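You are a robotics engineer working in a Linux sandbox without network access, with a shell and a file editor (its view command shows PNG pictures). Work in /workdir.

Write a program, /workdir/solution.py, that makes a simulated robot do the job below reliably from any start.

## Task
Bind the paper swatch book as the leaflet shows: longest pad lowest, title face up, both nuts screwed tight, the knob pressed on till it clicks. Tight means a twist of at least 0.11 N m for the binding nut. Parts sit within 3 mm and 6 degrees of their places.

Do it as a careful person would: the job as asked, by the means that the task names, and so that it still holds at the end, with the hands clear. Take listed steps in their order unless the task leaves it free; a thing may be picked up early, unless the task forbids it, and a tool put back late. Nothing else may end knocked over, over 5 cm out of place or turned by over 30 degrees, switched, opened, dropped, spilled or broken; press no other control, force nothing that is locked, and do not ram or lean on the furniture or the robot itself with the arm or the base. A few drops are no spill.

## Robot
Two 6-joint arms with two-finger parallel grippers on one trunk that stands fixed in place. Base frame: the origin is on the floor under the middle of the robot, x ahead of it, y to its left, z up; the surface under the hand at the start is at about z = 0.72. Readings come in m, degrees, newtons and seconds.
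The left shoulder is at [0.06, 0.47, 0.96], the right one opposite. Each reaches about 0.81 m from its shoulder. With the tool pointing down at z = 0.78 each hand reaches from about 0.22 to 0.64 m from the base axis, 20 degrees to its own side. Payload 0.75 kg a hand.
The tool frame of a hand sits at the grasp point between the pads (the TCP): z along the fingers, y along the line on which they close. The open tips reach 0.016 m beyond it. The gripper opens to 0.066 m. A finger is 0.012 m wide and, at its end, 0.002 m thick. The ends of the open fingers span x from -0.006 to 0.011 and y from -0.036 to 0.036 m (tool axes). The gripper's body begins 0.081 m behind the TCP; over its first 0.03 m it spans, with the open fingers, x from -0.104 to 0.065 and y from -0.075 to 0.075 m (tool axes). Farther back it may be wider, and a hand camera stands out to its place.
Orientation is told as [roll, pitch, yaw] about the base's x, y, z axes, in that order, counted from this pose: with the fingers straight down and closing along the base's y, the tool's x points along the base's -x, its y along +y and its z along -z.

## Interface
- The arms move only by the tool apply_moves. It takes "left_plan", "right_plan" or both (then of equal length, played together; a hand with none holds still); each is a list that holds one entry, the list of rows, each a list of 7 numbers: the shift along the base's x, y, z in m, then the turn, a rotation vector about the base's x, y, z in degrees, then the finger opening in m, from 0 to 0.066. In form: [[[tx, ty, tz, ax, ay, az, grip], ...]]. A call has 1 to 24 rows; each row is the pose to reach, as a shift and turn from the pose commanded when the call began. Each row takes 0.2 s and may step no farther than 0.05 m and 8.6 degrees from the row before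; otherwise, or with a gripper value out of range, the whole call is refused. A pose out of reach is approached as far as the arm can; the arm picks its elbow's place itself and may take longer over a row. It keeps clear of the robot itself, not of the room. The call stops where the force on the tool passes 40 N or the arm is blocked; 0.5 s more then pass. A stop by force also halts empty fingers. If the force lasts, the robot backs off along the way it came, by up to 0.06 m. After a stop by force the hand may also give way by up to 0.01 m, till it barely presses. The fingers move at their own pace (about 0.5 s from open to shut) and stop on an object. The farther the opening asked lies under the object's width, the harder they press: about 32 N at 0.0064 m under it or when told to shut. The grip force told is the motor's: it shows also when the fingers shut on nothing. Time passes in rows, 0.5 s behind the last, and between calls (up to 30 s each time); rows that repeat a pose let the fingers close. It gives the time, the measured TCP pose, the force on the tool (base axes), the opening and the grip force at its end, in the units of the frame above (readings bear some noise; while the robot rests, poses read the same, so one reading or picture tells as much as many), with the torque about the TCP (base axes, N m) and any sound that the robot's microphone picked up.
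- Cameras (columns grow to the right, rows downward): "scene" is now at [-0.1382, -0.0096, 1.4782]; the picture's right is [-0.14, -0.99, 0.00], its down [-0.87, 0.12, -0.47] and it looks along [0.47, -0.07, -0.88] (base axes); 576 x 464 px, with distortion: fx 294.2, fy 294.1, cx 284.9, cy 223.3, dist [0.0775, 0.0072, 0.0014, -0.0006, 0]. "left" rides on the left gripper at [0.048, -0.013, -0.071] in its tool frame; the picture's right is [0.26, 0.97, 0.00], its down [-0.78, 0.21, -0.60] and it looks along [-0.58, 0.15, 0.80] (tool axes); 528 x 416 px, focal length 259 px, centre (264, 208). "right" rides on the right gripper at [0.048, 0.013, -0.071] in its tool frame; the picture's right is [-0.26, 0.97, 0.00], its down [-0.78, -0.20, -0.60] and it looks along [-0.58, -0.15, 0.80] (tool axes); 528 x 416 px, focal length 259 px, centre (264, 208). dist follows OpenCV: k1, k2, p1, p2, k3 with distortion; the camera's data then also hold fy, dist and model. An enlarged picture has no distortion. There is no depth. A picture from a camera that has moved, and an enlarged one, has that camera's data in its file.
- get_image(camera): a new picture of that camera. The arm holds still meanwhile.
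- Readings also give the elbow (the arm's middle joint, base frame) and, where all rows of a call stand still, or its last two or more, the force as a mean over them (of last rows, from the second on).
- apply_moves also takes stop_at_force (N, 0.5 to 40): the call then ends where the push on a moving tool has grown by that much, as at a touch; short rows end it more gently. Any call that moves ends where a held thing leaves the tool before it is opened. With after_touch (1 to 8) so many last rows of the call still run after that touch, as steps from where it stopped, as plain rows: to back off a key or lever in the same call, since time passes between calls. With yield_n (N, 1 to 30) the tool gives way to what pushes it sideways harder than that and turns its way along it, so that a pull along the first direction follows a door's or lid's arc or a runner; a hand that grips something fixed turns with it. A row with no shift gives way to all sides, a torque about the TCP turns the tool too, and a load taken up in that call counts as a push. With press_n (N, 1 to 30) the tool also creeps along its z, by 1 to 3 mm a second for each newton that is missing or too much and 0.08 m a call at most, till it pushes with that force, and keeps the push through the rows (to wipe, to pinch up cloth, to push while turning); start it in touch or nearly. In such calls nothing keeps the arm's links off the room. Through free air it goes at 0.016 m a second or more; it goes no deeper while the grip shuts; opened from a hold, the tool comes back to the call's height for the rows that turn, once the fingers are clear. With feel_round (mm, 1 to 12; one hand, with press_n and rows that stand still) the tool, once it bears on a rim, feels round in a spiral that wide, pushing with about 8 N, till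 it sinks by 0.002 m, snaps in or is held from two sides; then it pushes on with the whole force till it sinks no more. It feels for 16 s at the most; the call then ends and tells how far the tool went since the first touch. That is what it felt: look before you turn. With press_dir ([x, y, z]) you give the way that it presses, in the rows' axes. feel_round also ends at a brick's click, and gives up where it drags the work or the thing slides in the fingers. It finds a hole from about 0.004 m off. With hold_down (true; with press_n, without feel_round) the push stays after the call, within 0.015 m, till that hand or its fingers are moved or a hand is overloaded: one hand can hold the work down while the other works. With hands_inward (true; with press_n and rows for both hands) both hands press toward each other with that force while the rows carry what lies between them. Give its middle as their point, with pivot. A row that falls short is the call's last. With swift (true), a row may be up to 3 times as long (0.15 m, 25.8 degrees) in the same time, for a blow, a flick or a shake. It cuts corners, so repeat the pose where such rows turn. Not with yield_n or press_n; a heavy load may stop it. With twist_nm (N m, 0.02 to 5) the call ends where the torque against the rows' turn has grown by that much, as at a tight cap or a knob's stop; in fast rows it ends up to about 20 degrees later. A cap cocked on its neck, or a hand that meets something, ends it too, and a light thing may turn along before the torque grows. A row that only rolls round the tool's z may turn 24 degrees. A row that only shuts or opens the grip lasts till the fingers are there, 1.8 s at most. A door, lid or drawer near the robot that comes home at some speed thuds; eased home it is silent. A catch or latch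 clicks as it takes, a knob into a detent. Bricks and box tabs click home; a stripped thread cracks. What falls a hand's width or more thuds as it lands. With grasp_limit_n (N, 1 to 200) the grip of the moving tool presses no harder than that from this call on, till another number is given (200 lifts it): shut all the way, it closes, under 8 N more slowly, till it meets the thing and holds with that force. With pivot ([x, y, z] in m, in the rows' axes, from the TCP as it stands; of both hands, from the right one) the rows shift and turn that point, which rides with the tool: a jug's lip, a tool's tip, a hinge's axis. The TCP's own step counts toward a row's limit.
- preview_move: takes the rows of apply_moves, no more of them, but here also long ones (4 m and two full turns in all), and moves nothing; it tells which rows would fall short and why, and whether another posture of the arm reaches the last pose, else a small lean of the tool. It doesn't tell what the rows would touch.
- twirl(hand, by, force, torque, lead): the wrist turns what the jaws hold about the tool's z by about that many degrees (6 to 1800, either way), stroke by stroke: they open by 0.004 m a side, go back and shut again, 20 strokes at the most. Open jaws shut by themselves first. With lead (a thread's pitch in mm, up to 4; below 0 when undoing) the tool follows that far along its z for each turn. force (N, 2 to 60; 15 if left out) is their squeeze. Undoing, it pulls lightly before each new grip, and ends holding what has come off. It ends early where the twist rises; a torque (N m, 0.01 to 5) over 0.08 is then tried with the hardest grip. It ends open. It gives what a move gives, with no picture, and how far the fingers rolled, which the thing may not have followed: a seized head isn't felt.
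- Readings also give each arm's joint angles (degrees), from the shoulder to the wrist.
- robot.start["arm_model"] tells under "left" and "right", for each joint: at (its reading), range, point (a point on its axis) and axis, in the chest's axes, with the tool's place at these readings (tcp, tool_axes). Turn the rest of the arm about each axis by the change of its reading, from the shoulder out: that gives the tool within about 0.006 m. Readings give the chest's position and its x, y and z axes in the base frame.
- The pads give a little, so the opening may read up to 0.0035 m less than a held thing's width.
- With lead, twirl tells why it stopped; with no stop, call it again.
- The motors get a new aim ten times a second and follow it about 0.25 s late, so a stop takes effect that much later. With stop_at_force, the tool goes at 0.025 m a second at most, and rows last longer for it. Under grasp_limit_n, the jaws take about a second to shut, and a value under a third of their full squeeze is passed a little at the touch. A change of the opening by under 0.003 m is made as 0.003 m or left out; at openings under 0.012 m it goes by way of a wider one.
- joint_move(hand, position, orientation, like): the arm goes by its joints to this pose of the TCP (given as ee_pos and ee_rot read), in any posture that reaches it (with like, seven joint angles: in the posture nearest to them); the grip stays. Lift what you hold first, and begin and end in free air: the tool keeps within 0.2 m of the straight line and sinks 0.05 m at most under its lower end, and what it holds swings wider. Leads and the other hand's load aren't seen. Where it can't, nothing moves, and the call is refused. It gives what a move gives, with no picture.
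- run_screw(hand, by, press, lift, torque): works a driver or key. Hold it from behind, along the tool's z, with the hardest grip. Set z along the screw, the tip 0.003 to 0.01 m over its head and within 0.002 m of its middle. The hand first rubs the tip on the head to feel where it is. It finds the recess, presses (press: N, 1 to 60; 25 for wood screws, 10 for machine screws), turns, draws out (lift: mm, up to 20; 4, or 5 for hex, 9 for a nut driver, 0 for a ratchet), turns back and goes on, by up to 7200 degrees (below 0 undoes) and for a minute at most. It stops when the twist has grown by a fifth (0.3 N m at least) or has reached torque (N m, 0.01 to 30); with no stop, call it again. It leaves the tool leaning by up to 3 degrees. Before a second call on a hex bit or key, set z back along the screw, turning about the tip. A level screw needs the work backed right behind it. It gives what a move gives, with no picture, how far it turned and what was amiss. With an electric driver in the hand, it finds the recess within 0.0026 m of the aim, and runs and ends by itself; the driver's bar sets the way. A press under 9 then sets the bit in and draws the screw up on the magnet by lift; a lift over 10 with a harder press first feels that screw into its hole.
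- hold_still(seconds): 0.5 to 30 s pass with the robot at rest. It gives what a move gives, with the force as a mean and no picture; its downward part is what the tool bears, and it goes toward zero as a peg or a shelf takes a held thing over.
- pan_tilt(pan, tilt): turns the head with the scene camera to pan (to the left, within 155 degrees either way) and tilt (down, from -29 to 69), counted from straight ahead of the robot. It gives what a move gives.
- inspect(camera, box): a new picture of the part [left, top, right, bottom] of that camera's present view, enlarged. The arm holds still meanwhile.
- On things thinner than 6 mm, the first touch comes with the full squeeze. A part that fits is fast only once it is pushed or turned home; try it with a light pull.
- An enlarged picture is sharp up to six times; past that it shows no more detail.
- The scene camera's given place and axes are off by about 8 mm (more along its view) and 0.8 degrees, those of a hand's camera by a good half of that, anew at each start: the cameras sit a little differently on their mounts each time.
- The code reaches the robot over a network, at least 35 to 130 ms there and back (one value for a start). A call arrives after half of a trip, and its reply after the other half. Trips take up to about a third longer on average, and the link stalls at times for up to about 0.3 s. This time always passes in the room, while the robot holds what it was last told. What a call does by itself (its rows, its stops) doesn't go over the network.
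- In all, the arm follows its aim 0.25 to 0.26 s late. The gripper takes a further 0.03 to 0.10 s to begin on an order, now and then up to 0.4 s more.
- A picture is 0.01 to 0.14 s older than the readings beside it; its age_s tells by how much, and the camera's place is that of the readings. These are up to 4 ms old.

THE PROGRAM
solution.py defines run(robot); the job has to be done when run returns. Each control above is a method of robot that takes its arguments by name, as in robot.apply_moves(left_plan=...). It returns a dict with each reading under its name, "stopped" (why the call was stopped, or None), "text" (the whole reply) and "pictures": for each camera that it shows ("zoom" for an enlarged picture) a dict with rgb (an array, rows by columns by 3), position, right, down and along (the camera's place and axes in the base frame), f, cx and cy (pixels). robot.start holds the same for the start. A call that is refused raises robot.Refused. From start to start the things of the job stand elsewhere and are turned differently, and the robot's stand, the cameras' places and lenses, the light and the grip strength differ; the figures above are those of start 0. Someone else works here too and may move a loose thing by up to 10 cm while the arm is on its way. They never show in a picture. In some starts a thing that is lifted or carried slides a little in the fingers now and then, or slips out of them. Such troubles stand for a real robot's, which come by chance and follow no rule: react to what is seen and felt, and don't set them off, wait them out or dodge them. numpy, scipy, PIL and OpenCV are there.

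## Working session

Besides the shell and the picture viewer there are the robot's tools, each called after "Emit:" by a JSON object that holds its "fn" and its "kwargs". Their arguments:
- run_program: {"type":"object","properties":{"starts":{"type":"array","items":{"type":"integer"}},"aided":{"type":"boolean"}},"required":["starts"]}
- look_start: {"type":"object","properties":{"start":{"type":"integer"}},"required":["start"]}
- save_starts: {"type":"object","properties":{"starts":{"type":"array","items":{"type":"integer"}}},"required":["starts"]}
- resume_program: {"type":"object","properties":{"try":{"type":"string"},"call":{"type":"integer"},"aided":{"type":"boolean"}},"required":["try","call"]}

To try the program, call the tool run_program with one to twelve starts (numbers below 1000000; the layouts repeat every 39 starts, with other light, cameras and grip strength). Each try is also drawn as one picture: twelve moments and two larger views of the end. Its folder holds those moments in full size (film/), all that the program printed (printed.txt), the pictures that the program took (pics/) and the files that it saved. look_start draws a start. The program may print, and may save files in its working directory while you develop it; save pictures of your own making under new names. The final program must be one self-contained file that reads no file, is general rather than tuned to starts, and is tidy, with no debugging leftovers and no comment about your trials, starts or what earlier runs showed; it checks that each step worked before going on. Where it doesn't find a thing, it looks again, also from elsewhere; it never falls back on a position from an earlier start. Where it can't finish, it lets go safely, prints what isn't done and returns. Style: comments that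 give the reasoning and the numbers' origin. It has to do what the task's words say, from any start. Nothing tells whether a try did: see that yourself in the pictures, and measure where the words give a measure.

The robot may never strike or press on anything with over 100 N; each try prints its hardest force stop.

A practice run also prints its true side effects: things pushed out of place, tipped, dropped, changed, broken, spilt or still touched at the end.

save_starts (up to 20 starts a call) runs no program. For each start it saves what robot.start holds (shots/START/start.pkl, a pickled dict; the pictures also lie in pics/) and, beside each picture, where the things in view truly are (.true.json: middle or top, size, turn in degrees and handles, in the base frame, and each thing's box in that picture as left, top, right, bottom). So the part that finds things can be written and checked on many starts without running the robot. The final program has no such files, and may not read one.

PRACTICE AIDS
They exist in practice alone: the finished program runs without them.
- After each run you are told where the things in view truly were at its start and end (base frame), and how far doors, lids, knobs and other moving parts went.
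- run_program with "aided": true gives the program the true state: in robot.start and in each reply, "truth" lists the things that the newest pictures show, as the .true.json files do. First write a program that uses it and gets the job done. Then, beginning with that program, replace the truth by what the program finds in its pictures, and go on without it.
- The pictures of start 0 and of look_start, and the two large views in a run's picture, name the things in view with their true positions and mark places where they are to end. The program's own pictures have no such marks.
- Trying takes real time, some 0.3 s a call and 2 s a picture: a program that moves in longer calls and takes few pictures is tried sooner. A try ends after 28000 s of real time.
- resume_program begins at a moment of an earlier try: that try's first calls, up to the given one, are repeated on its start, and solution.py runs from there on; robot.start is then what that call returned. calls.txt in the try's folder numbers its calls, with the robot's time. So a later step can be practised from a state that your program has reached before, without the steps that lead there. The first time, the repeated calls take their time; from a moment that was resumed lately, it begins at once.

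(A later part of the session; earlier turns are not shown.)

```bash
cd /workdir && ls && wc -l src/*.py && cat src/a_head.py && cat build.sh && cat src/z_dev.py
```

```text
__pycache__
build.sh
dev
m1.png
mont.py
pics
runs
shots
solution.py
src
start0
truthtab.py
tt.txt
v.png
v1.png
v2.png
  137 src/a_head.py
  191 src/b_arm.py
  322 src/c_vision.py
   86 src/d_survey.py
  146 src/e_kit.py
  131 src/f_plan.py
  281 src/g_job.py
   80 src/z_dev.py
 1374 total
"""Bind the paper swatch book.

The hand cameras survey the kit, and the same pictures calibrate both arms. The right hand then
threads the pads (longest first), the front cover and the spine strip onto the posts, screws both
nuts tight and presses the knob on. What it cannot reach is first ferried to a free spot.
Lengths are in m and angles in radians unless a name or a comment says otherwise.
"""
import itertools
from collections import namedtuple

import cv2
import numpy as np
from scipy.ndimage import gaussian_filter1d, map_coordinates, maximum_filter
from scipy.optimize import least_squares
from scipy.spatial.transform import Rotation

MM = 0.001
DEG = np.pi / 180
UP = np.array([0.0, 0.0, 1.0])

# The kit's sizes, measured in hand camera pictures. Where the parts lie is always looked up.
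WIDTH = 52 * MM                          # of every sheet
HEAD = 12 * MM                           # from the holes to the sheet's near end
HOLE_Y, HOLE_R = 15 * MM, 3.5 * MM
SHEETS = [("%d mm pad" % n, n * MM, 3.9 * MM) for n in range(142, 77, -8)] + [
    ("front cover", 68 * MM, 3 * MM), ("spine strip", 24 * MM, 3 * MM)]   # in the leaflet's order
BACK_LENGTH, BACK_TOP = 172 * MM, 6 * MM
POST_TOP, POST_R = 57.8 * MM, 2.92 * MM
THREAD = 12 * MM                         # of a post; a sheet can catch on the shoulder under it
PIN_TOP, PIN_R, PIN_X = 16 * MM, 2.8 * MM, -148 * MM
JIG_X, JIG_HALF, JIG_TOP = -74 * MM, (98.2 * MM, 38.6 * MM), 4.5 * MM
BOARD_X, BOARD_HALF, BOARD_THICK = -54 * MM, (150 * MM, 370 * MM), 9 * MM
RISER_TOP, RISER_HALF = 10 * MM, 18 * MM   # the block that each sheet starts on, 0.6 of its length
WORKSPACE = np.array([(0.16, -0.68), (0.78, 0.58)])      # two corners of all that the arms reach
STAND_X, STAND_Z = 0.175, 0.835          # the front edge of the plate that carries the arms
TABLE_Z = 0.72                           # from the task; the survey refines it
# Round parts as (radius, height) from the foot upward.
POST_TIP = np.array([(POST_R, POST_TOP - 1.6 * MM), (2.03 * MM, POST_TOP)])
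PIN = np.array([(PIN_R, BACK_TOP), (PIN_R, PIN_TOP - MM), (1.92 * MM, PIN_TOP)])
NUT = MM * np.array([(7.9, 0), (7.9, 13)])
KNOB_NECK = MM * np.array([(7.4, 0), (7.4, 9.5)])
KNOB_HEAD = MM * np.array([(7.4, 9.5), (8.5, 11.3), (9, 13.3), (8.8, 15.2), (8, 16.4), (6, 17)])
NUT_BORE = 3.05 * MM

# The gripper, from the task's figures and the fingers' outline in the hand cameras.
TIPS = MM * np.array([2.5, 0, 16])       # the point between the fingertips, in the tool's frame
TIP_HALF = 5.1 * MM                      # half of a fingertip's width
OPEN = 66 * MM
DOWN = np.diag([-1.0, 1.0, -1.0])        # the tool's axes at roll = pitch = yaw = 0


class Trouble(Exception):
    """A step did not work out; the text tells what was seen or felt."""


# ---------------------------------------------------------------------------------- geometry

def rot_x(a):
    return np.array([[1, 0, 0], [0, np.cos(a), -np.sin(a)], [0, np.sin(a), np.cos(a)]])


def rot_y(a):
    return np.array([[np.cos(a), 0, np.sin(a)], [0, 1, 0], [-np.sin(a), 0, np.cos(a)]])


def rot_z(a):
    return np.array([[np.cos(a), -np.sin(a), 0], [np.sin(a), np.cos(a), 0], [0, 0, 1]])


def rot(vector):
    return cv2.Rodrigues(np.asarray(vector, float))[0]


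def rotvec(matrix):
    return Rotation.from_matrix(matrix).as_rotvec()


def unit(v):
    return v / np.maximum(np.linalg.norm(v, axis=-1, keepdims=True), 1e-12)


def first(items):
    return items[0]


def grid(*axes):
    return np.array(list(itertools.product(*axes)), float)


class Pose:
    """A rigid motion. `a @ b` chains two of them, `a(points)` moves points."""

    def __init__(self, p=(0, 0, 0), R=np.eye(3)):
        self.p, self.R = np.array(p, float), R

    def __matmul__(self, other):
        return Pose(self(other.p), self.R @ other.R)

    def __call__(self, points):
        return np.asarray(points) @ self.R.T + self.p

    def inv(self):
        return Pose(-self.p @ self.R, self.R.T)

    def shifted(self, by):
        return Pose(self.p + by, self.R)

    def raised(self, by):
        return self.shifted(by * UP)

    @property
    def yaw(self):
        return np.arctan2(self.R[1, 0], self.R[0, 0])

    @property
    def tilt(self):
        return np.arccos(np.clip(self.R[2, 2], -1, 1))


def flat(x, y, z, yaw=0.0):
    return Pose((x, y, z), rot_z(yaw))


def hand_pose(tips, heading, lean):
    """The tool with its fingertips at `tips`, its camera on the side of `heading`, pointing that way by `lean`.

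    The fingers close level and across the heading. A lean of about 30 degrees lets the camera look
    straight down on what they hold.
    """
    R = rot_z(heading) @ rot_y(-lean) @ rot_x(np.pi)
    return Pose(tips - R @ TIPS, R)


def finger_points(opening, side, depths):
    """Corners of a finger's cross-sections at these depths behind its tip (tool frame)."""
    return TIPS + [(x * (TIP_HALF + 0.2 * d), side * (opening / 2 + y), -d) for d in depths
                   for x in (-1, 0, 1) for y in (0, max(2 * MM, 0.5 * MM + 0.4 * d))]
#!/bin/sh
# ./build.sh [final | dev/file.py]
cd /workdir
if [ "$1" = final ]; then cat src/[a-y]_*.py > solution.py; else cat src/[a-y]_*.py $1 src/z_dev.py > solution.py; fi
python3 -m py_compile solution.py && wc -l solution.py


import pickle, traceback, os, time, copy
np.set_printoptions(precision=1, suppress=True, linewidth=220)
NOTES = open('notes.txt', 'w'); _print = print
def print(*a, file=None, **k):
    if file is None: _print(*a, **k); a = ('>>', LOG.n if 'LOG' in globals() else '') + a
    _print(*a, file=NOTES, flush=True)
class Logger:
    def __init__(s, robot, start=None):
        s.r = robot; s.start = start or robot.start; s.Refused = robot.Refused; s.log = [dict(fn='start', reply=s.start)]; s.truth = {}; s.base = 0; s.notes = []
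    def __getattr__(s, fn):
        def call(**k):
            try: r = getattr(s.r, fn)(**k)
            except s.Refused as e:
                s.log.append(dict(fn=fn, k=k, reply={}, refused=str(e))); raise
            s.log.append(dict(fn=fn, k=k, reply=r))
            if r.get('stopped'): print(s.n, 'STOPPED', r['stopped'])
            for line in r['text'].split('\n'):
                if 'sound' in line.lower() or 'click' in line or 'thud' in line: print(s.n, 'SOUND', line[:150])
            return r
        return call
    @property
    def n(s): return s.base + len(s.log) - 1
    def save(s):
        for e in s.log:
            r = e['reply'] = dict(e['reply'])
            r['pictures'] = {n: dict(p, rgb=cv2.imencode('.jpg', p['rgb'][..., ::-1], [1, 97])[1]) for n, p in r.get('pictures', {}).items() if n != 'scene'}
        s.log[0]['jpg'] = True; s.log[0]['notes'] = s.notes; s.log[0]['base'] = s.base
        pickle.dump(s.log, open('log.pkl', 'wb'))
def fmt(x):
    if isinstance(x, Pose): return '[%.1f %.1f %.1f|%.1f %.1f %.1f]' % (*x.p / MM, *(rotvec(x.R) / DEG))
    if isinstance(x, Part): return x.name[:6]
    if isinstance(x, Grip):
        return '%s(%.0f,%.0f,%.0f y%.0f|x%.0f h%.0f l%.0f lo%.1f o%.0f c%.1f)' % (x.arm.name[0], *x.pose.p * 1e3, x.pose.yaw / DEG, x.hold(TIPS)[0] * 1e3, x.hold.yaw / DEG, np.arcsin(x.hold.R[2, 0]) / DEG, lowest_of(x.hold) / MM, x.opening * 1e3, x.cost)
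    if isinstance(x, (float, np.floating)): return '%.2f' % x if abs(x) > .07 else '%.1fmm' % (x / MM)
    return str(x)
def note(*a):
    a = list(a)
    for i, x in enumerate(a):
        if isinstance(x, Arm):
            a[i] = 'F%s T%s' % (np.array(x.reading('ft_force')), x.reading('ft_torque')); a[i + 1] = 'miss%s' % ((x.tool(TIPS) - a[i + 1](TIPS)) / MM)
    print(LOG.n, *map(fmt, a), file=NOTES, flush=True)
    if 'LOUD' in globals(): _print(LOG.n, *map(fmt, a))
    if 'JOB' in globals(): LOG.notes.append((LOG.n, a[0], state(JOB)))
def pk(p): return None if p is None else (p.p, p.R)
def up(p): return None if p is None else Pose(*p)
def state(j):
    k = j.kit
    return copy.deepcopy(dict(arms=[dict(calibration=a.calibration, seat=pk(a.seat), lag=a.lag, command=a.command, opening=a.opening, held=pk(a.held), part=k.parts.index(a.part) if a.part else None) for a in j.arms],
        parts=[(pk(p.pose), p.fitted) for p in k.parts], jig=pk(k.jig), book=pk(k.book), risers=[(pk(r[0]), *r[1:]) for r in k.risers], active=j.arms.index(j.active) if j.active else None))
def restore(j, s):
    k = j.kit
    for a, d in zip(j.arms, s['arms']):
        a.calibration, a.seat, a.lag, a.command, a.opening, a.held = d['calibration'], up(d['seat']), d['lag'], d['command'], d['opening'], up(d['held'])
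        a.part = None if d['part'] is None else k.parts[d['part']]
    for p, (pose, f) in zip(k.parts, s['parts']): p.pose, p.fitted = up(pose), f
    k.jig, k.book, k.risers = up(s['jig']), up(s['book']), [(up(r[0]), *r[1:]) for r in s['risers']]
    j.active = None if s['active'] is None else j.arms[s['active']]
_init = Job.__init__
def _i2(s, robot):
    global JOB
    _init(s, robot); JOB = s
Job.__init__ = _i2
_run = run
def run(robot):
    global LOG
    t0 = time.process_time()
    if 'RESUME' in globals():
        L = pickle.load(open('/workdir/runs/%s/log.pkl' % RESUME[0], 'rb')); st = L[0]['reply']
        for p in st['pictures'].values(): p['rgb'] = cv2.imdecode(p['rgb'], 1)[..., ::-1]
        LOG = Logger(robot, st); LOG.base = RESUME[1]; j = Job(LOG); restore(j, [s for n, _, s in L[0]['notes'] if n == RESUME[1]][-1])
        rep = [e['reply'] for e in L[:RESUME[1] - L[0]['base'] + 1] if 'left_ee_pos' in e['reply']][-1]
        for a in j.arms: a.take_readings(rep)
        body = lambda: resumed(j)
    else:
        LOG = Logger(robot); body = lambda: _run(LOG)
    try: body()
    except Exception: print(traceback.format_exc()[-900:])
    finally: LOG.save(); print('cpu', round(time.process_time() - t0))
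```

```bash
cd /workdir && cat src/b_arm.py
```

```text
# -------------------------------------------------------------------------------------- arms

class Chain:
    """Closed-form kinematics of an arm: waist, shoulder, elbow and a spherical wrist."""
    JOINTS = [0, 1, 3, 4, 5, 6]          # the third of the seven readings is a fixed joint
    FLANGE = rot_y(-np.pi / 2) @ DOWN

    def __init__(self, model, chest):
        points = np.array(model["point"]) + chest
        upper = points[3] - points[1]
        self.shoulder = points[1]
        self.mirror = np.sign(model["axis"][0][2])       # the left arm's roll joints count back
        self.upper = np.linalg.norm(upper)
        self.crook = np.arccos(upper[2] / self.upper) - model["at"][1] * DEG
        self.fore = np.linalg.norm(points[5] - points[3])
        self.hand = np.linalg.norm(model["tcp"] + chest - points[5])
        self.range = np.array(model["range"])[self.JOINTS] * DEG

    def forward(self, q):
        waist = rot_z(self.mirror * q[0])
        fore = waist @ rot_y(q[1] + q[2] - np.pi / 2)
        R = fore @ rot_x(self.mirror * q[3]) @ rot_y(q[4]) @ rot_x(self.mirror * q[5]) @ self.FLANGE
        elbow = self.shoulder + self.upper * (waist @ rot_y(q[1] + self.crook))[:, 2]
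        return Pose(elbow + self.fore * fore[:, 0] + self.hand * R[:, 2], R)

    def wrist(self, tool):
        return tool.p - self.hand * tool.R[:, 2] - self.shoulder

    def inverse(self, tool):
        """The elbow-up joint angles for this pose; of a stretched arm if it is too far."""
        w = self.wrist(tool)
        d = min(np.linalg.norm(w), self.upper + self.fore - 1e-6)
        waist = np.arctan2(w[1], w[0])
        pitch = (np.arccos(unit(w)[2])
                 - np.arccos((self.upper ** 2 + d * d - self.fore ** 2) / (2 * self.upper * d)))
        bend = np.arccos((d * d - self.upper ** 2 - self.fore ** 2) / (2 * self.upper * self.fore))
        M = (rot_z(waist) @ rot_y(pitch + bend - np.pi / 2)).T @ tool.R @ self.FLANGE.T
        return np.array([self.mirror * waist, pitch - self.crook, bend + self.crook,
                         self.mirror * np.arctan2(M[1, 0], -M[2, 0]), np.arccos(np.clip(M[0, 0], -1, 1)),
                         self.mirror * np.arctan2(M[0, 1], M[0, 2])])


class Arm:
    """One arm, moved in true coordinates.

    Two errors are made up for. The readings are off by an offset in each joint, and the camera
    sits off its told place: `calibration` holds both. And each soft joint rests behind its
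    command, by one lag after moving up and by another after moving down: `lag` learns these.
    """
    TYPICAL_LAG = DEG * np.array([[-0.25, -1.7, -0.95, -0.2, -0.2, -0.38], [0.25, -0.4, -0.1, 0.1, 0.05, 0.36]])
    LAG_SPREAD = DEG * np.array([0.35, 0.7, 0.45, 0.25, 0.2, 0.25])

    def __init__(self, robot, name):
        self.robot, self.name = robot, name
        self.chain = Chain(robot.start["arm_model"][name], np.array(robot.start["chest position"]))
        self.side = -self.chain.mirror                   # +1 for the left arm
        self.calibration = np.zeros(9)                   # joint offsets, then the camera's turn
        self.lag = self.TYPICAL_LAG.copy()
        self.opening = OPEN
        self.part = self.held = None                     # what it holds, and that in the tool's frame
        self.take_readings(robot.start)
        self.command = self.q
        picture = robot.start["pictures"][name]
        u, _, v = np.linalg.svd(np.array([picture[k] for k in ("right", "down", "along")]).T)
        self.seat = self.chain.forward(self.q).inv() @ Pose(picture["position"], u @ v)

    def take_readings(self, reply):
        self.reply = reply
        R = Rotation.from_euler("xyz", self.reading("ee_rot"), degrees=True).as_matrix() @ DOWN
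        self.q = self.chain.inverse(Pose(self.reading("ee_pos"), R))
        return reply

    def reading(self, key):
        return self.reply[self.name + "_" + key]

    def tool_at(self, q):
        return self.chain.forward(q + self.calibration[:6])

    @property
    def tool(self):
        return self.tool_at(self.q)

    @property
    def mount(self):
        """The camera in the tool's frame. It is turned about the fingertips, whose place in its view is known."""
        return Pose(TIPS, rot(self.calibration[6:])) @ self.seat.shifted(-TIPS)

    def joints_for(self, tool):
        return self.chain.inverse(tool) - self.calibration[:6]

    def reaches(self, tool):
        """Within the joints' ranges, with room for the lag, and clear of both singular postures."""
        if np.linalg.norm(self.chain.wrist(tool)) > self.chain.upper + self.chain.fore:
            return False
        q = self.joints_for(tool)
        margin = DEG * np.array([3, 2, 0, 50, 3, 2.5])
        return bool(np.all(q > self.chain.range[:, 0] + margin) and np.all(q < self.chain.range[:, 1] - margin)
                    and q[2] - self.chain.crook > 20 * DEG and q[4] > 7 * DEG)

    def aim(self, q, way):
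        """The command under which the joints come to rest at q, when they have moved this `way`."""
        return q + self.lag.mean(0) + np.clip(way / (0.06 * DEG), -1, 1) * (self.lag[1] - self.lag[0]) / 2

    def learn(self, way):
        """After a move through free air, the joints' distance from their command is their lag."""
        # The two wrist rolls stand in for each other, the more so the straighter the wrist is.
        rolls = 0.2 * np.sin(self.q[4]) ** 2
        for lag, moved in zip(self.lag, (way < -0.06 * DEG, way > 0.06 * DEG)):
            lag += moved * [0.35, 0.35, 0.2, rolls, 0.15, rolls] * np.clip(self.command - self.q - lag, -0.6 * DEG, 0.6 * DEG)
        self.lag = np.clip(self.lag, self.TYPICAL_LAG - self.LAG_SPREAD, self.TYPICAL_LAG + self.LAG_SPREAD)

    def go(self, tool):
        """Move by the joints, from free air to free air."""
        way = self.joints_for(tool) - self.q
        self.command = self.aim(self.q + way, way)
        pose = self.chain.forward(self.command)
        self.take_readings(self.robot.joint_move(
            hand=self.name, position=pose.p.tolist(), like=np.insert(self.command / DEG, 2, 0).tolist(),
            orientation=Rotation.from_matrix(pose.R @ DOWN).as_euler("xyz", degrees=True).tolist()))
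        if self.reply["stopped"]:
            self.command = self.q
        else:
            self.learn(way)

    def play(self, commands, **options):
        """Send joint commands as rows. Rows count from the last command, so that is kept track of."""
        steps = []
        for a, b in zip([self.command] + commands, commands):
            change = self.chain.forward(a).inv() @ self.chain.forward(b)
            n = 1 + int(max(np.linalg.norm(change.p) / (42 * MM), np.linalg.norm(rotvec(change.R)) / (8 * DEG)))
            steps += [a + (b - a) * (i + 1) / n for i in range(n)]
        for begin in range(0, len(steps), 24):
            start, rows = self.chain.forward(self.command), []
            for self.command in steps[begin:begin + 24]:
                pose = self.chain.forward(self.command)
                rows.append([*(pose.p - start.p), *(rotvec(pose.R @ start.R.T) / DEG), self.opening])
            self.take_readings(self.robot.apply_moves(**{self.name + "_plan": [np.array(rows).tolist()]}, **options))
            if self.reply["stopped"]:
                self.command = self.q
                break
        return self.reply

    def follow(self, tools, **options):
        path = [self.q] + [self.joints_for(tool) for tool in tools]
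        return self.play([self.aim(b, (b - a) * len(tools)) for a, b in zip(path, path[1:])], **options)

    def straight(self, goal, free=False):
        """Shift the tool along a straight line; gives how far above the goal it stays."""
        way, turns = goal.p - self.tool.p, self.joints_for(goal) - self.q
        n = 2 + int(np.linalg.norm(way) / (7 * MM))
        self.follow([goal.shifted(-way * i / n) for i in reversed(range(n))])
        if free and not self.reply["stopped"]:
            self.learn(turns)
        return self.miss(goal)[2]

    def miss(self, goal):
        return self.tool(TIPS) - goal(TIPS)

    def settle(self, tool, within):
        """Come down on a pose in free air till it is hit closely: each approach scatters by about 0.6 mm."""
        for attempt in range(8):
            if self.miss(tool)[2] < 5 * MM:
                self.straight(tool.raised(7 * MM), True)
            if self.straight(tool, True) > 4 * MM and attempt:
                raise Trouble("something keeps the %s hand from coming down" % self.name)
            if np.linalg.norm(self.miss(tool) * (1, 1, 0.4)) < within * (1 + 0.1 * attempt):
                break

    def touch_down(self, tool):
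        """Come down on this pose and on, till the hand stays behind: then it bears on something."""
        for deeper in MM * np.array([2.5, 4.5, 6.5, 8.5]):
            if self.straight(tool.raised(-deeper)) > 2 * MM:
                break

    def fingers(self, opening, limit=200):
        """Open or shut the fingers; gives the opening that they reach."""
        self.opening = opening
        self.play([self.command] * 2, grasp_limit_n=limit)
        return self.reading("grip_width")

    def look(self, at=None, zoom=1.0):
        """A picture, enlarged round the point `at` if asked."""
        if zoom == 1:
            return View(self, self.robot.get_image(camera=self.name)["pictures"][self.name])
        whole = View(self, self.robot.start["pictures"][self.name])
        half = whole.size / zoom / 2
        middle = np.clip(whole.project(at), half, whole.size - half)
        box = np.r_[middle - half, middle + half].astype(int).tolist()
        return View(self, self.robot.inspect(camera=self.name, box=box)["pictures"]["zoom"])
```

```bash
cd /workdir && cat src/g_job.py
```

```text
# ------------------------------------------------------------------------------------- the job

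# Fingertips' x, y, z, heading outward and lean for each hand's survey, on the left. The views overlap
# and differ in height, roll and lean, so that each joint's offset shows in them.
SURVEY = [(0.34, 0.30, 0.90, 180, 0), (0.36, 0.28, 0.88, 80, 0), (0.37, 0.08, 0.91, -5, 18), (0.42, 0.20, 0.82, 0, 10),
          (0.48, 0.10, 0.90, -12, 30), (0.58, 0.20, 0.89, -8, 32), (0.47, 0.24, 0.92, 0, 28), (0.56, 0.36, 0.90, 30, 28),
          (0.45, 0.38, 0.91, 50, 25), (0.33, 0.38, 0.91, 40, 18)]
# Sideways offsets for the successive tries at getting a hole over a post's tip or shoulder.
PECKS = 0.7 * MM * np.array([(0, 0), (0, 0), (-1, 0), (0, 0), (0, -1), (0, 1), (1, 0), (-1, -1), (-1, 1), (1, -1), (1, 1), (0, 0)])
PARK = (0.27, 0.41, 0.95, 15, 8)


def on_own_side(arm, x, y, z, heading, lean):
    return hand_pose((x, y * arm.side, z), heading * arm.side * DEG, lean * DEG)


class Job:
    def __init__(self, robot):
        self.robot, self.kit = robot, Kit()
        self.arms = [Arm(robot, name) for name in ("left", "right")]
        self.active = None

    # ---- moving about

    def use(self, arm):
        """One hand works at a time; the other waits out of its way and out of its pictures."""
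        if self.active not in (None, arm):
            self.travel(self.active, on_own_side(self.active, *PARK))
        self.active = arm

    def travel(self, arm, goal):
        """Rise, move over by the joints' shortest way, and sink: as low as is safe, in case the load falls."""
        terrain = self.kit.terrain(without=arm.part)
        points = np.vstack([finger_cloud(arm.reading("grip_width")), BODY] + ([arm.held(arm.part.underside)] if arm.part else []))
        start, end = arm.q, arm.joints_for(goal)
        n = 1 + int(max(np.linalg.norm(goal.p - arm.tool.p) / (25 * MM), np.abs(end - start).max() / (6 * DEG)))
        tools = [arm.tool_at(start + (end - start) * i / n) for i in range(n + 1)]
        heights = maximum_filter([max(tool.p[2] - terrain.room(tool(points), 14 * MM) + 14 * MM, z)
                                  for tool, z in zip(tools, np.linspace(arm.tool.p[2], goal.p[2], n + 1))], 5)
        path = [tool.raised(z - tool.p[2]) for tool, z in zip(tools, heights)]
        # The arm trails its rows and would cut the corners, so it pauses at both.
        self.check(arm, arm.follow([path[0]] * 2 + path + [path[-1], goal]))

    @staticmethod
    def check(arm, reply):
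        if arm.part and arm.reading("grip_width") < arm.part.width - 5 * MM:
            raise Trouble("the %s is no longer between the fingers" % arm.part.name)
        if reply["stopped"]:
            raise Trouble("the %s arm was stopped: %s" % (arm.name, reply["stopped"]))

    # ---- looking

    def survey(self):
        views = []
        for arm in self.arms:
            arm.go(on_own_side(arm, *PARK))
        for arm in self.arms:
            for pose in SURVEY:
                arm.go(on_own_side(arm, *pose))
                views.append(arm.look())
            arm.go(on_own_side(arm, *PARK))
            seat_camera(arm, views[-len(SURVEY):])
        sheets = self.kit.find_sheets(views, calibrate(self.arms, views))
        refine_calibration(self.arms, views, sheets)
        self.kit.find_book(views)
        if not self.kit.book:
            raise Trouble("the back cover was not found")
        self.kit.find(self.kit.nuts + [self.kit.knob], views)

    def look_around(self, point):
        """A view of this point by whichever hand can take one, or None."""
        for lean, turn, back, arm in itertools.product((25, 10, 38), (25, -25, 60, -60), (0.04, 0.1), self.arms):
            heading = np.arctan2(*(point - arm.chain.shoulder)[1::-1]) + turn * DEG
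            tool = hand_pose((*point[:2], TABLE_Z + 0.13) - rot_z(heading) @ (back, 0, 0), heading, lean * DEG)
            if arm.reaches(tool) and tool(BODY)[:, 0].max() < self.kit.jig((0.2, 0, 0))[0]:
                self.use(arm)
                self.travel(arm, tool)
                return arm.look()

    def search(self, part, around):
        """Find a part anew: near where it was, from more and more sides, then all over the table."""
        views = []
        for offset in [] if around is None else [(0, 0), (0.03, 0.08), (0.03, -0.08), (-0.08, 0), (0.08, 0)]:
            views += filter(None, [self.look_around(around + (*offset, 0))])
            self.kit.find([part], views, around)
            if part.pose:
                return
        for y in np.linspace(-0.54, 0.42, 9):
            views = list(filter(None, (self.look_around(np.array([x, y, 0])) for x in (0.3, 0.42, 0.54, 0.64))))
            self.kit.find([part], views)
            if part.pose:
                return
        raise Trouble("the %s was not found" % part.name)

    def confirm(self, arm, part, reach):
        """Measure a lying part from close by; it may have been moved."""
        view = arm.look()
        pose = fit([view], part.pose, part.outline, doubt_of(reach, 0.7 * MM, 3 * DEG * bool(part.length)), reach)
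        share, in_view = support([view], pose, part.outline)
        note("confirm", part, pose, share, in_view)
        if share < 0.55:
            raise Trouble("the %s is not where it was seen" % part.name)
        part.pose = pose

    def measure_held(self, arm, views):
        """Where the part sits in the fingers. They fix it sideways, but it may slide and swing between them."""
        part, found = arm.part, []
        doubt = np.array([3 * MM, 0.7 * MM, 1.5 * MM, DEG, 4 * DEG, DEG if part.length else 0])
        for swing, slide in itertools.product((0, -8, 8, -18, 18), (0, -5, 5)):
            pose = arm.tool @ arm.held @ Pose((slide * MM, 0, 0), rot_y(swing * DEG))
            pose = fit(views, pose, part.outline, doubt)
            found.append((support(views, pose, part.outline)[0], pose))
            if found[-1][0] > 0.75:
                break
        share, pose = max(found, key=first)
        note("held", part, pose, share, (arm.tool @ arm.held).inv() @ pose)
        if share < 0.5:
            raise Trouble("the %s is not seen in the fingers" % part.name)
        arm.held = arm.tool.inv() @ pose

    def measure_book(self, view, part):
        """Locate the posts or the pin that this part goes on: the back cover shifts in its jig."""
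        kit = self.kit
        sides = () if part is kit.knob else (-1,) if part is kit.nuts[1] else (-1, 1)
        outline = posts_outline(POST_TOP - kit.seat(part).p[2], sides) if sides else pin_outline
        # Only two posts tell the turn and, by their spacing, the distance.
        both = len(sides) == 2
        poses = [kit.book @ flat(0, 0, z * MM, yaw * DEG) for z, yaw in grid((-1.5, 0, 1.5), (-0.7, 0, 0.7)) if both or z == yaw == 0]
        book = scan(view, poses, outline, square(4 * MM, 0.25 * MM))
        book = fit([view], book, outline, doubt_of(MM, MM * both, 0.5 * DEG * both), 0.6 * MM)
        share, in_view = support([view], book, outline)
        note("book", part, book, share, in_view)
        if share < 0.6 or in_view < 0.5:
            raise Trouble("the place for the %s is not seen" % part.name)
        kit.book = book

    # ---- taking and setting down

    def take(self, part, grip):
        arm, part.pose = grip.arm, grip.pose
        self.use(arm)
        arm.fingers(grip.opening)
        self.travel(arm, (part.pose @ grip.hold).raised(HOVER))
        self.confirm(arm, part, 5 * MM)
        arm.settle((part.pose @ grip.hold).raised(part.height + 7 * MM - lowest_of(grip.hold)), 1.3 * MM)
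        self.confirm(arm, part, 3 * MM)
        tool = part.pose @ grip.hold
        if abs(lowest_of(grip.hold)) < 0.1 * MM:
            arm.touch_down(tool)
        elif abs(arm.straight(tool)) > 1.2 * MM:
            arm.straight(tool)
        self.confirm(arm, part, 3 * MM)
        # Gently first, so that the part is centred and not squeezed out.
        arm.fingers(0, 8)
        width = arm.fingers(0)
        note("grip", part, width, (arm.tool @ grip.hold.inv()).inv() @ part.pose)
        if abs(width - part.width + MM) > 2 * MM:
            raise Trouble("the fingers closed to %.1f mm on the %s" % (width / MM, part.name))
        off = (grip.hold @ arm.tool.inv() @ part.pose).p
        arm.part, arm.held = part, grip.hold.inv() @ Pose((off[0], 0, off[2]))

    def let_go(self, arm, opening):
        """Open the fingers and draw them straight up."""
        arm.part.pose, arm.part = arm.tool @ arm.held, None
        arm.fingers(opening)
        arm.straight(arm.tool.raised(HOVER), True)

    def lay_down(self, arm, grip):
        part = arm.part
        self.travel(arm, grip.pose.raised(20 * MM) @ arm.held.inv())
        self.measure_held(arm, [arm.look()])
        tool = grip.pose @ arm.held.inv()
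        arm.settle(tool.raised(8 * MM), 1.3 * MM)
        ground = self.kit.terrain(without=part).room(tool(finger_cloud(part.width)), 3 * MM)
        arm.straight(tool.raised(max(0.5 * MM - ground, 0 if part.length else -MM)))
        self.let_go(arm, grip.opening)
        part.pose = grip.pose

    # ---- fitting

    def thread(self, arm, grip):
        """Bring the held part's holes over their posts or pin, and slide it down as far as it goes by itself."""
        part, kit = arm.part, self.kit
        seat = Pose(kit.seat(part).p, np.eye(3) if part.length else kit.book.R.T @ grip.pose.R)
        top = (PIN_TOP if part is kit.knob else POST_TOP) - seat.p[2]

        def tool_for(height, x=0.0, y=0.0):
            return kit.book @ seat @ Pose((x, y, height)) @ arm.held.inv()

        def place():
            return ((kit.book @ seat).inv() @ arm.tool @ arm.held).p

        def line_up(move):
            # Just short of the posts, one picture shows both: the camera's errors drop out.
            back = (HEAD if part.length else part.radius) + 12 * MM
            move(tool_for(top + 8 * MM, -back))
            self.check(arm, arm.reply)
            close = arm.look((kit.book @ seat)((-back / 2, 0, top)), 2.2 if part.length else 3)
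            self.measure_held(arm, [close, arm.look()] if part.length > 30 * MM else [close])
            close.hide((arm.tool @ arm.held)(part.corners))
            self.measure_book(close, part)
            arm.straight(tool_for(top + 11 * MM), True)

        # The chamfers catch a hole from 1.4 mm off. A miss shows as the hand staying up; then it tries anew.
        for attempt, offset in enumerate(PECKS):
            if attempt % 3 == 0:
                line_up(arm.straight if attempt else lambda tool: self.travel(arm, tool))
            arm.settle(tool_for(top + 4 * MM, *offset), 0.9 * MM)
            hover = place()
            arm.straight(tool_for(top - 6 * MM, *offset))
            note("entered", part, (hover - top * UP) / MM, (place() - top * UP) / MM, arm.reading("ft_force"))
            self.check(arm, arm.reply)
            if place()[2] < top - (2.5 * MM if part.length else 0.5 * MM):
                break
            arm.straight(tool_for(top + 11 * MM))
        else:
            raise Trouble("the %s does not go on" % part.name)
        if not part.length:
            return
        # The fingertips end on the sheet below. Where the sheet catches sooner, it is raised and tried again.
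        lowest, offsets = max(-lowest_of(arm.held.inv()), 0), iter(PECKS)
        offset = next(offsets)
        while place()[2] > lowest + 1.5 * MM:
            before = place()[2]
            arm.straight(tool_for(max(before - 8 * MM, lowest - 2 * MM), *offset))
            self.check(arm, arm.reply)
            if place()[2] > max(before - 2 * MM, lowest + 1.5 * MM):
                note("caught", part, (place() - top * UP) / MM, lowest - top, arm.reading("ft_force"))
                offset = next(offsets, None)
                if offset is None:
                    break
                arm.straight(tool_for(before + 4 * MM, *offset))
        note("down", part, place() / MM, lowest, arm.reading("ft_force"))

    def check_seated(self, arm, part):
        """Of the stacked sheets' edges, only the far end is a sheet's own."""
        view, seat = arm.look(), self.kit.book @ self.kit.seat(part)
        outline = lambda eye: join(*slab(eye, HEAD - part.length, HEAD, WIDTH / 2, part.height, part.height))
        end = lambda eye: slab(eye, HEAD - part.length, HEAD, WIDTH / 2, part.height, part.height)[2]
        pose = fit([view], seat, outline, doubt_of(2 * MM, 2 * MM, 2 * DEG, DEG))
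        share, in_view = support([view], pose, outline)
        note("seated", part, share, *support([view], pose, end), seat.inv() @ pose)
        if share < 0.5:
            raise Trouble("the %s is not seen in its place" % part.name)
        part.pose, part.fitted = seat, True

    def mount(self, part):
        """Bring one part to its seat, starting over from what is seen whenever a step fails."""
        around = None
        for _ in range(10):
            try:
                if not part.pose:
                    self.search(part, around)
                take, give, last = Planner(self.kit, self.arms, part).plan()
                note("plan", part, take, give)
                self.take(part, take)
                if not last:
                    self.lay_down(take.arm, give)
                    continue
                self.thread(take.arm, give)
                self.let_go(take.arm, WIDTH + 9 * MM)
                self.check_seated(take.arm, part)
                return
            except Trouble as trouble:
                print("%s; trying again" % trouble)
                if self.active.part:
                    raise
                around, part.pose = part.pose.p, None
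                self.active.fingers(OPEN if part.length else part.width + 10 * MM)

    def run(self):
        self.survey()
        for part in self.kit.sheets:
            self.mount(part)
        note("sheets")


def run(robot):
    Job(robot).run()
```

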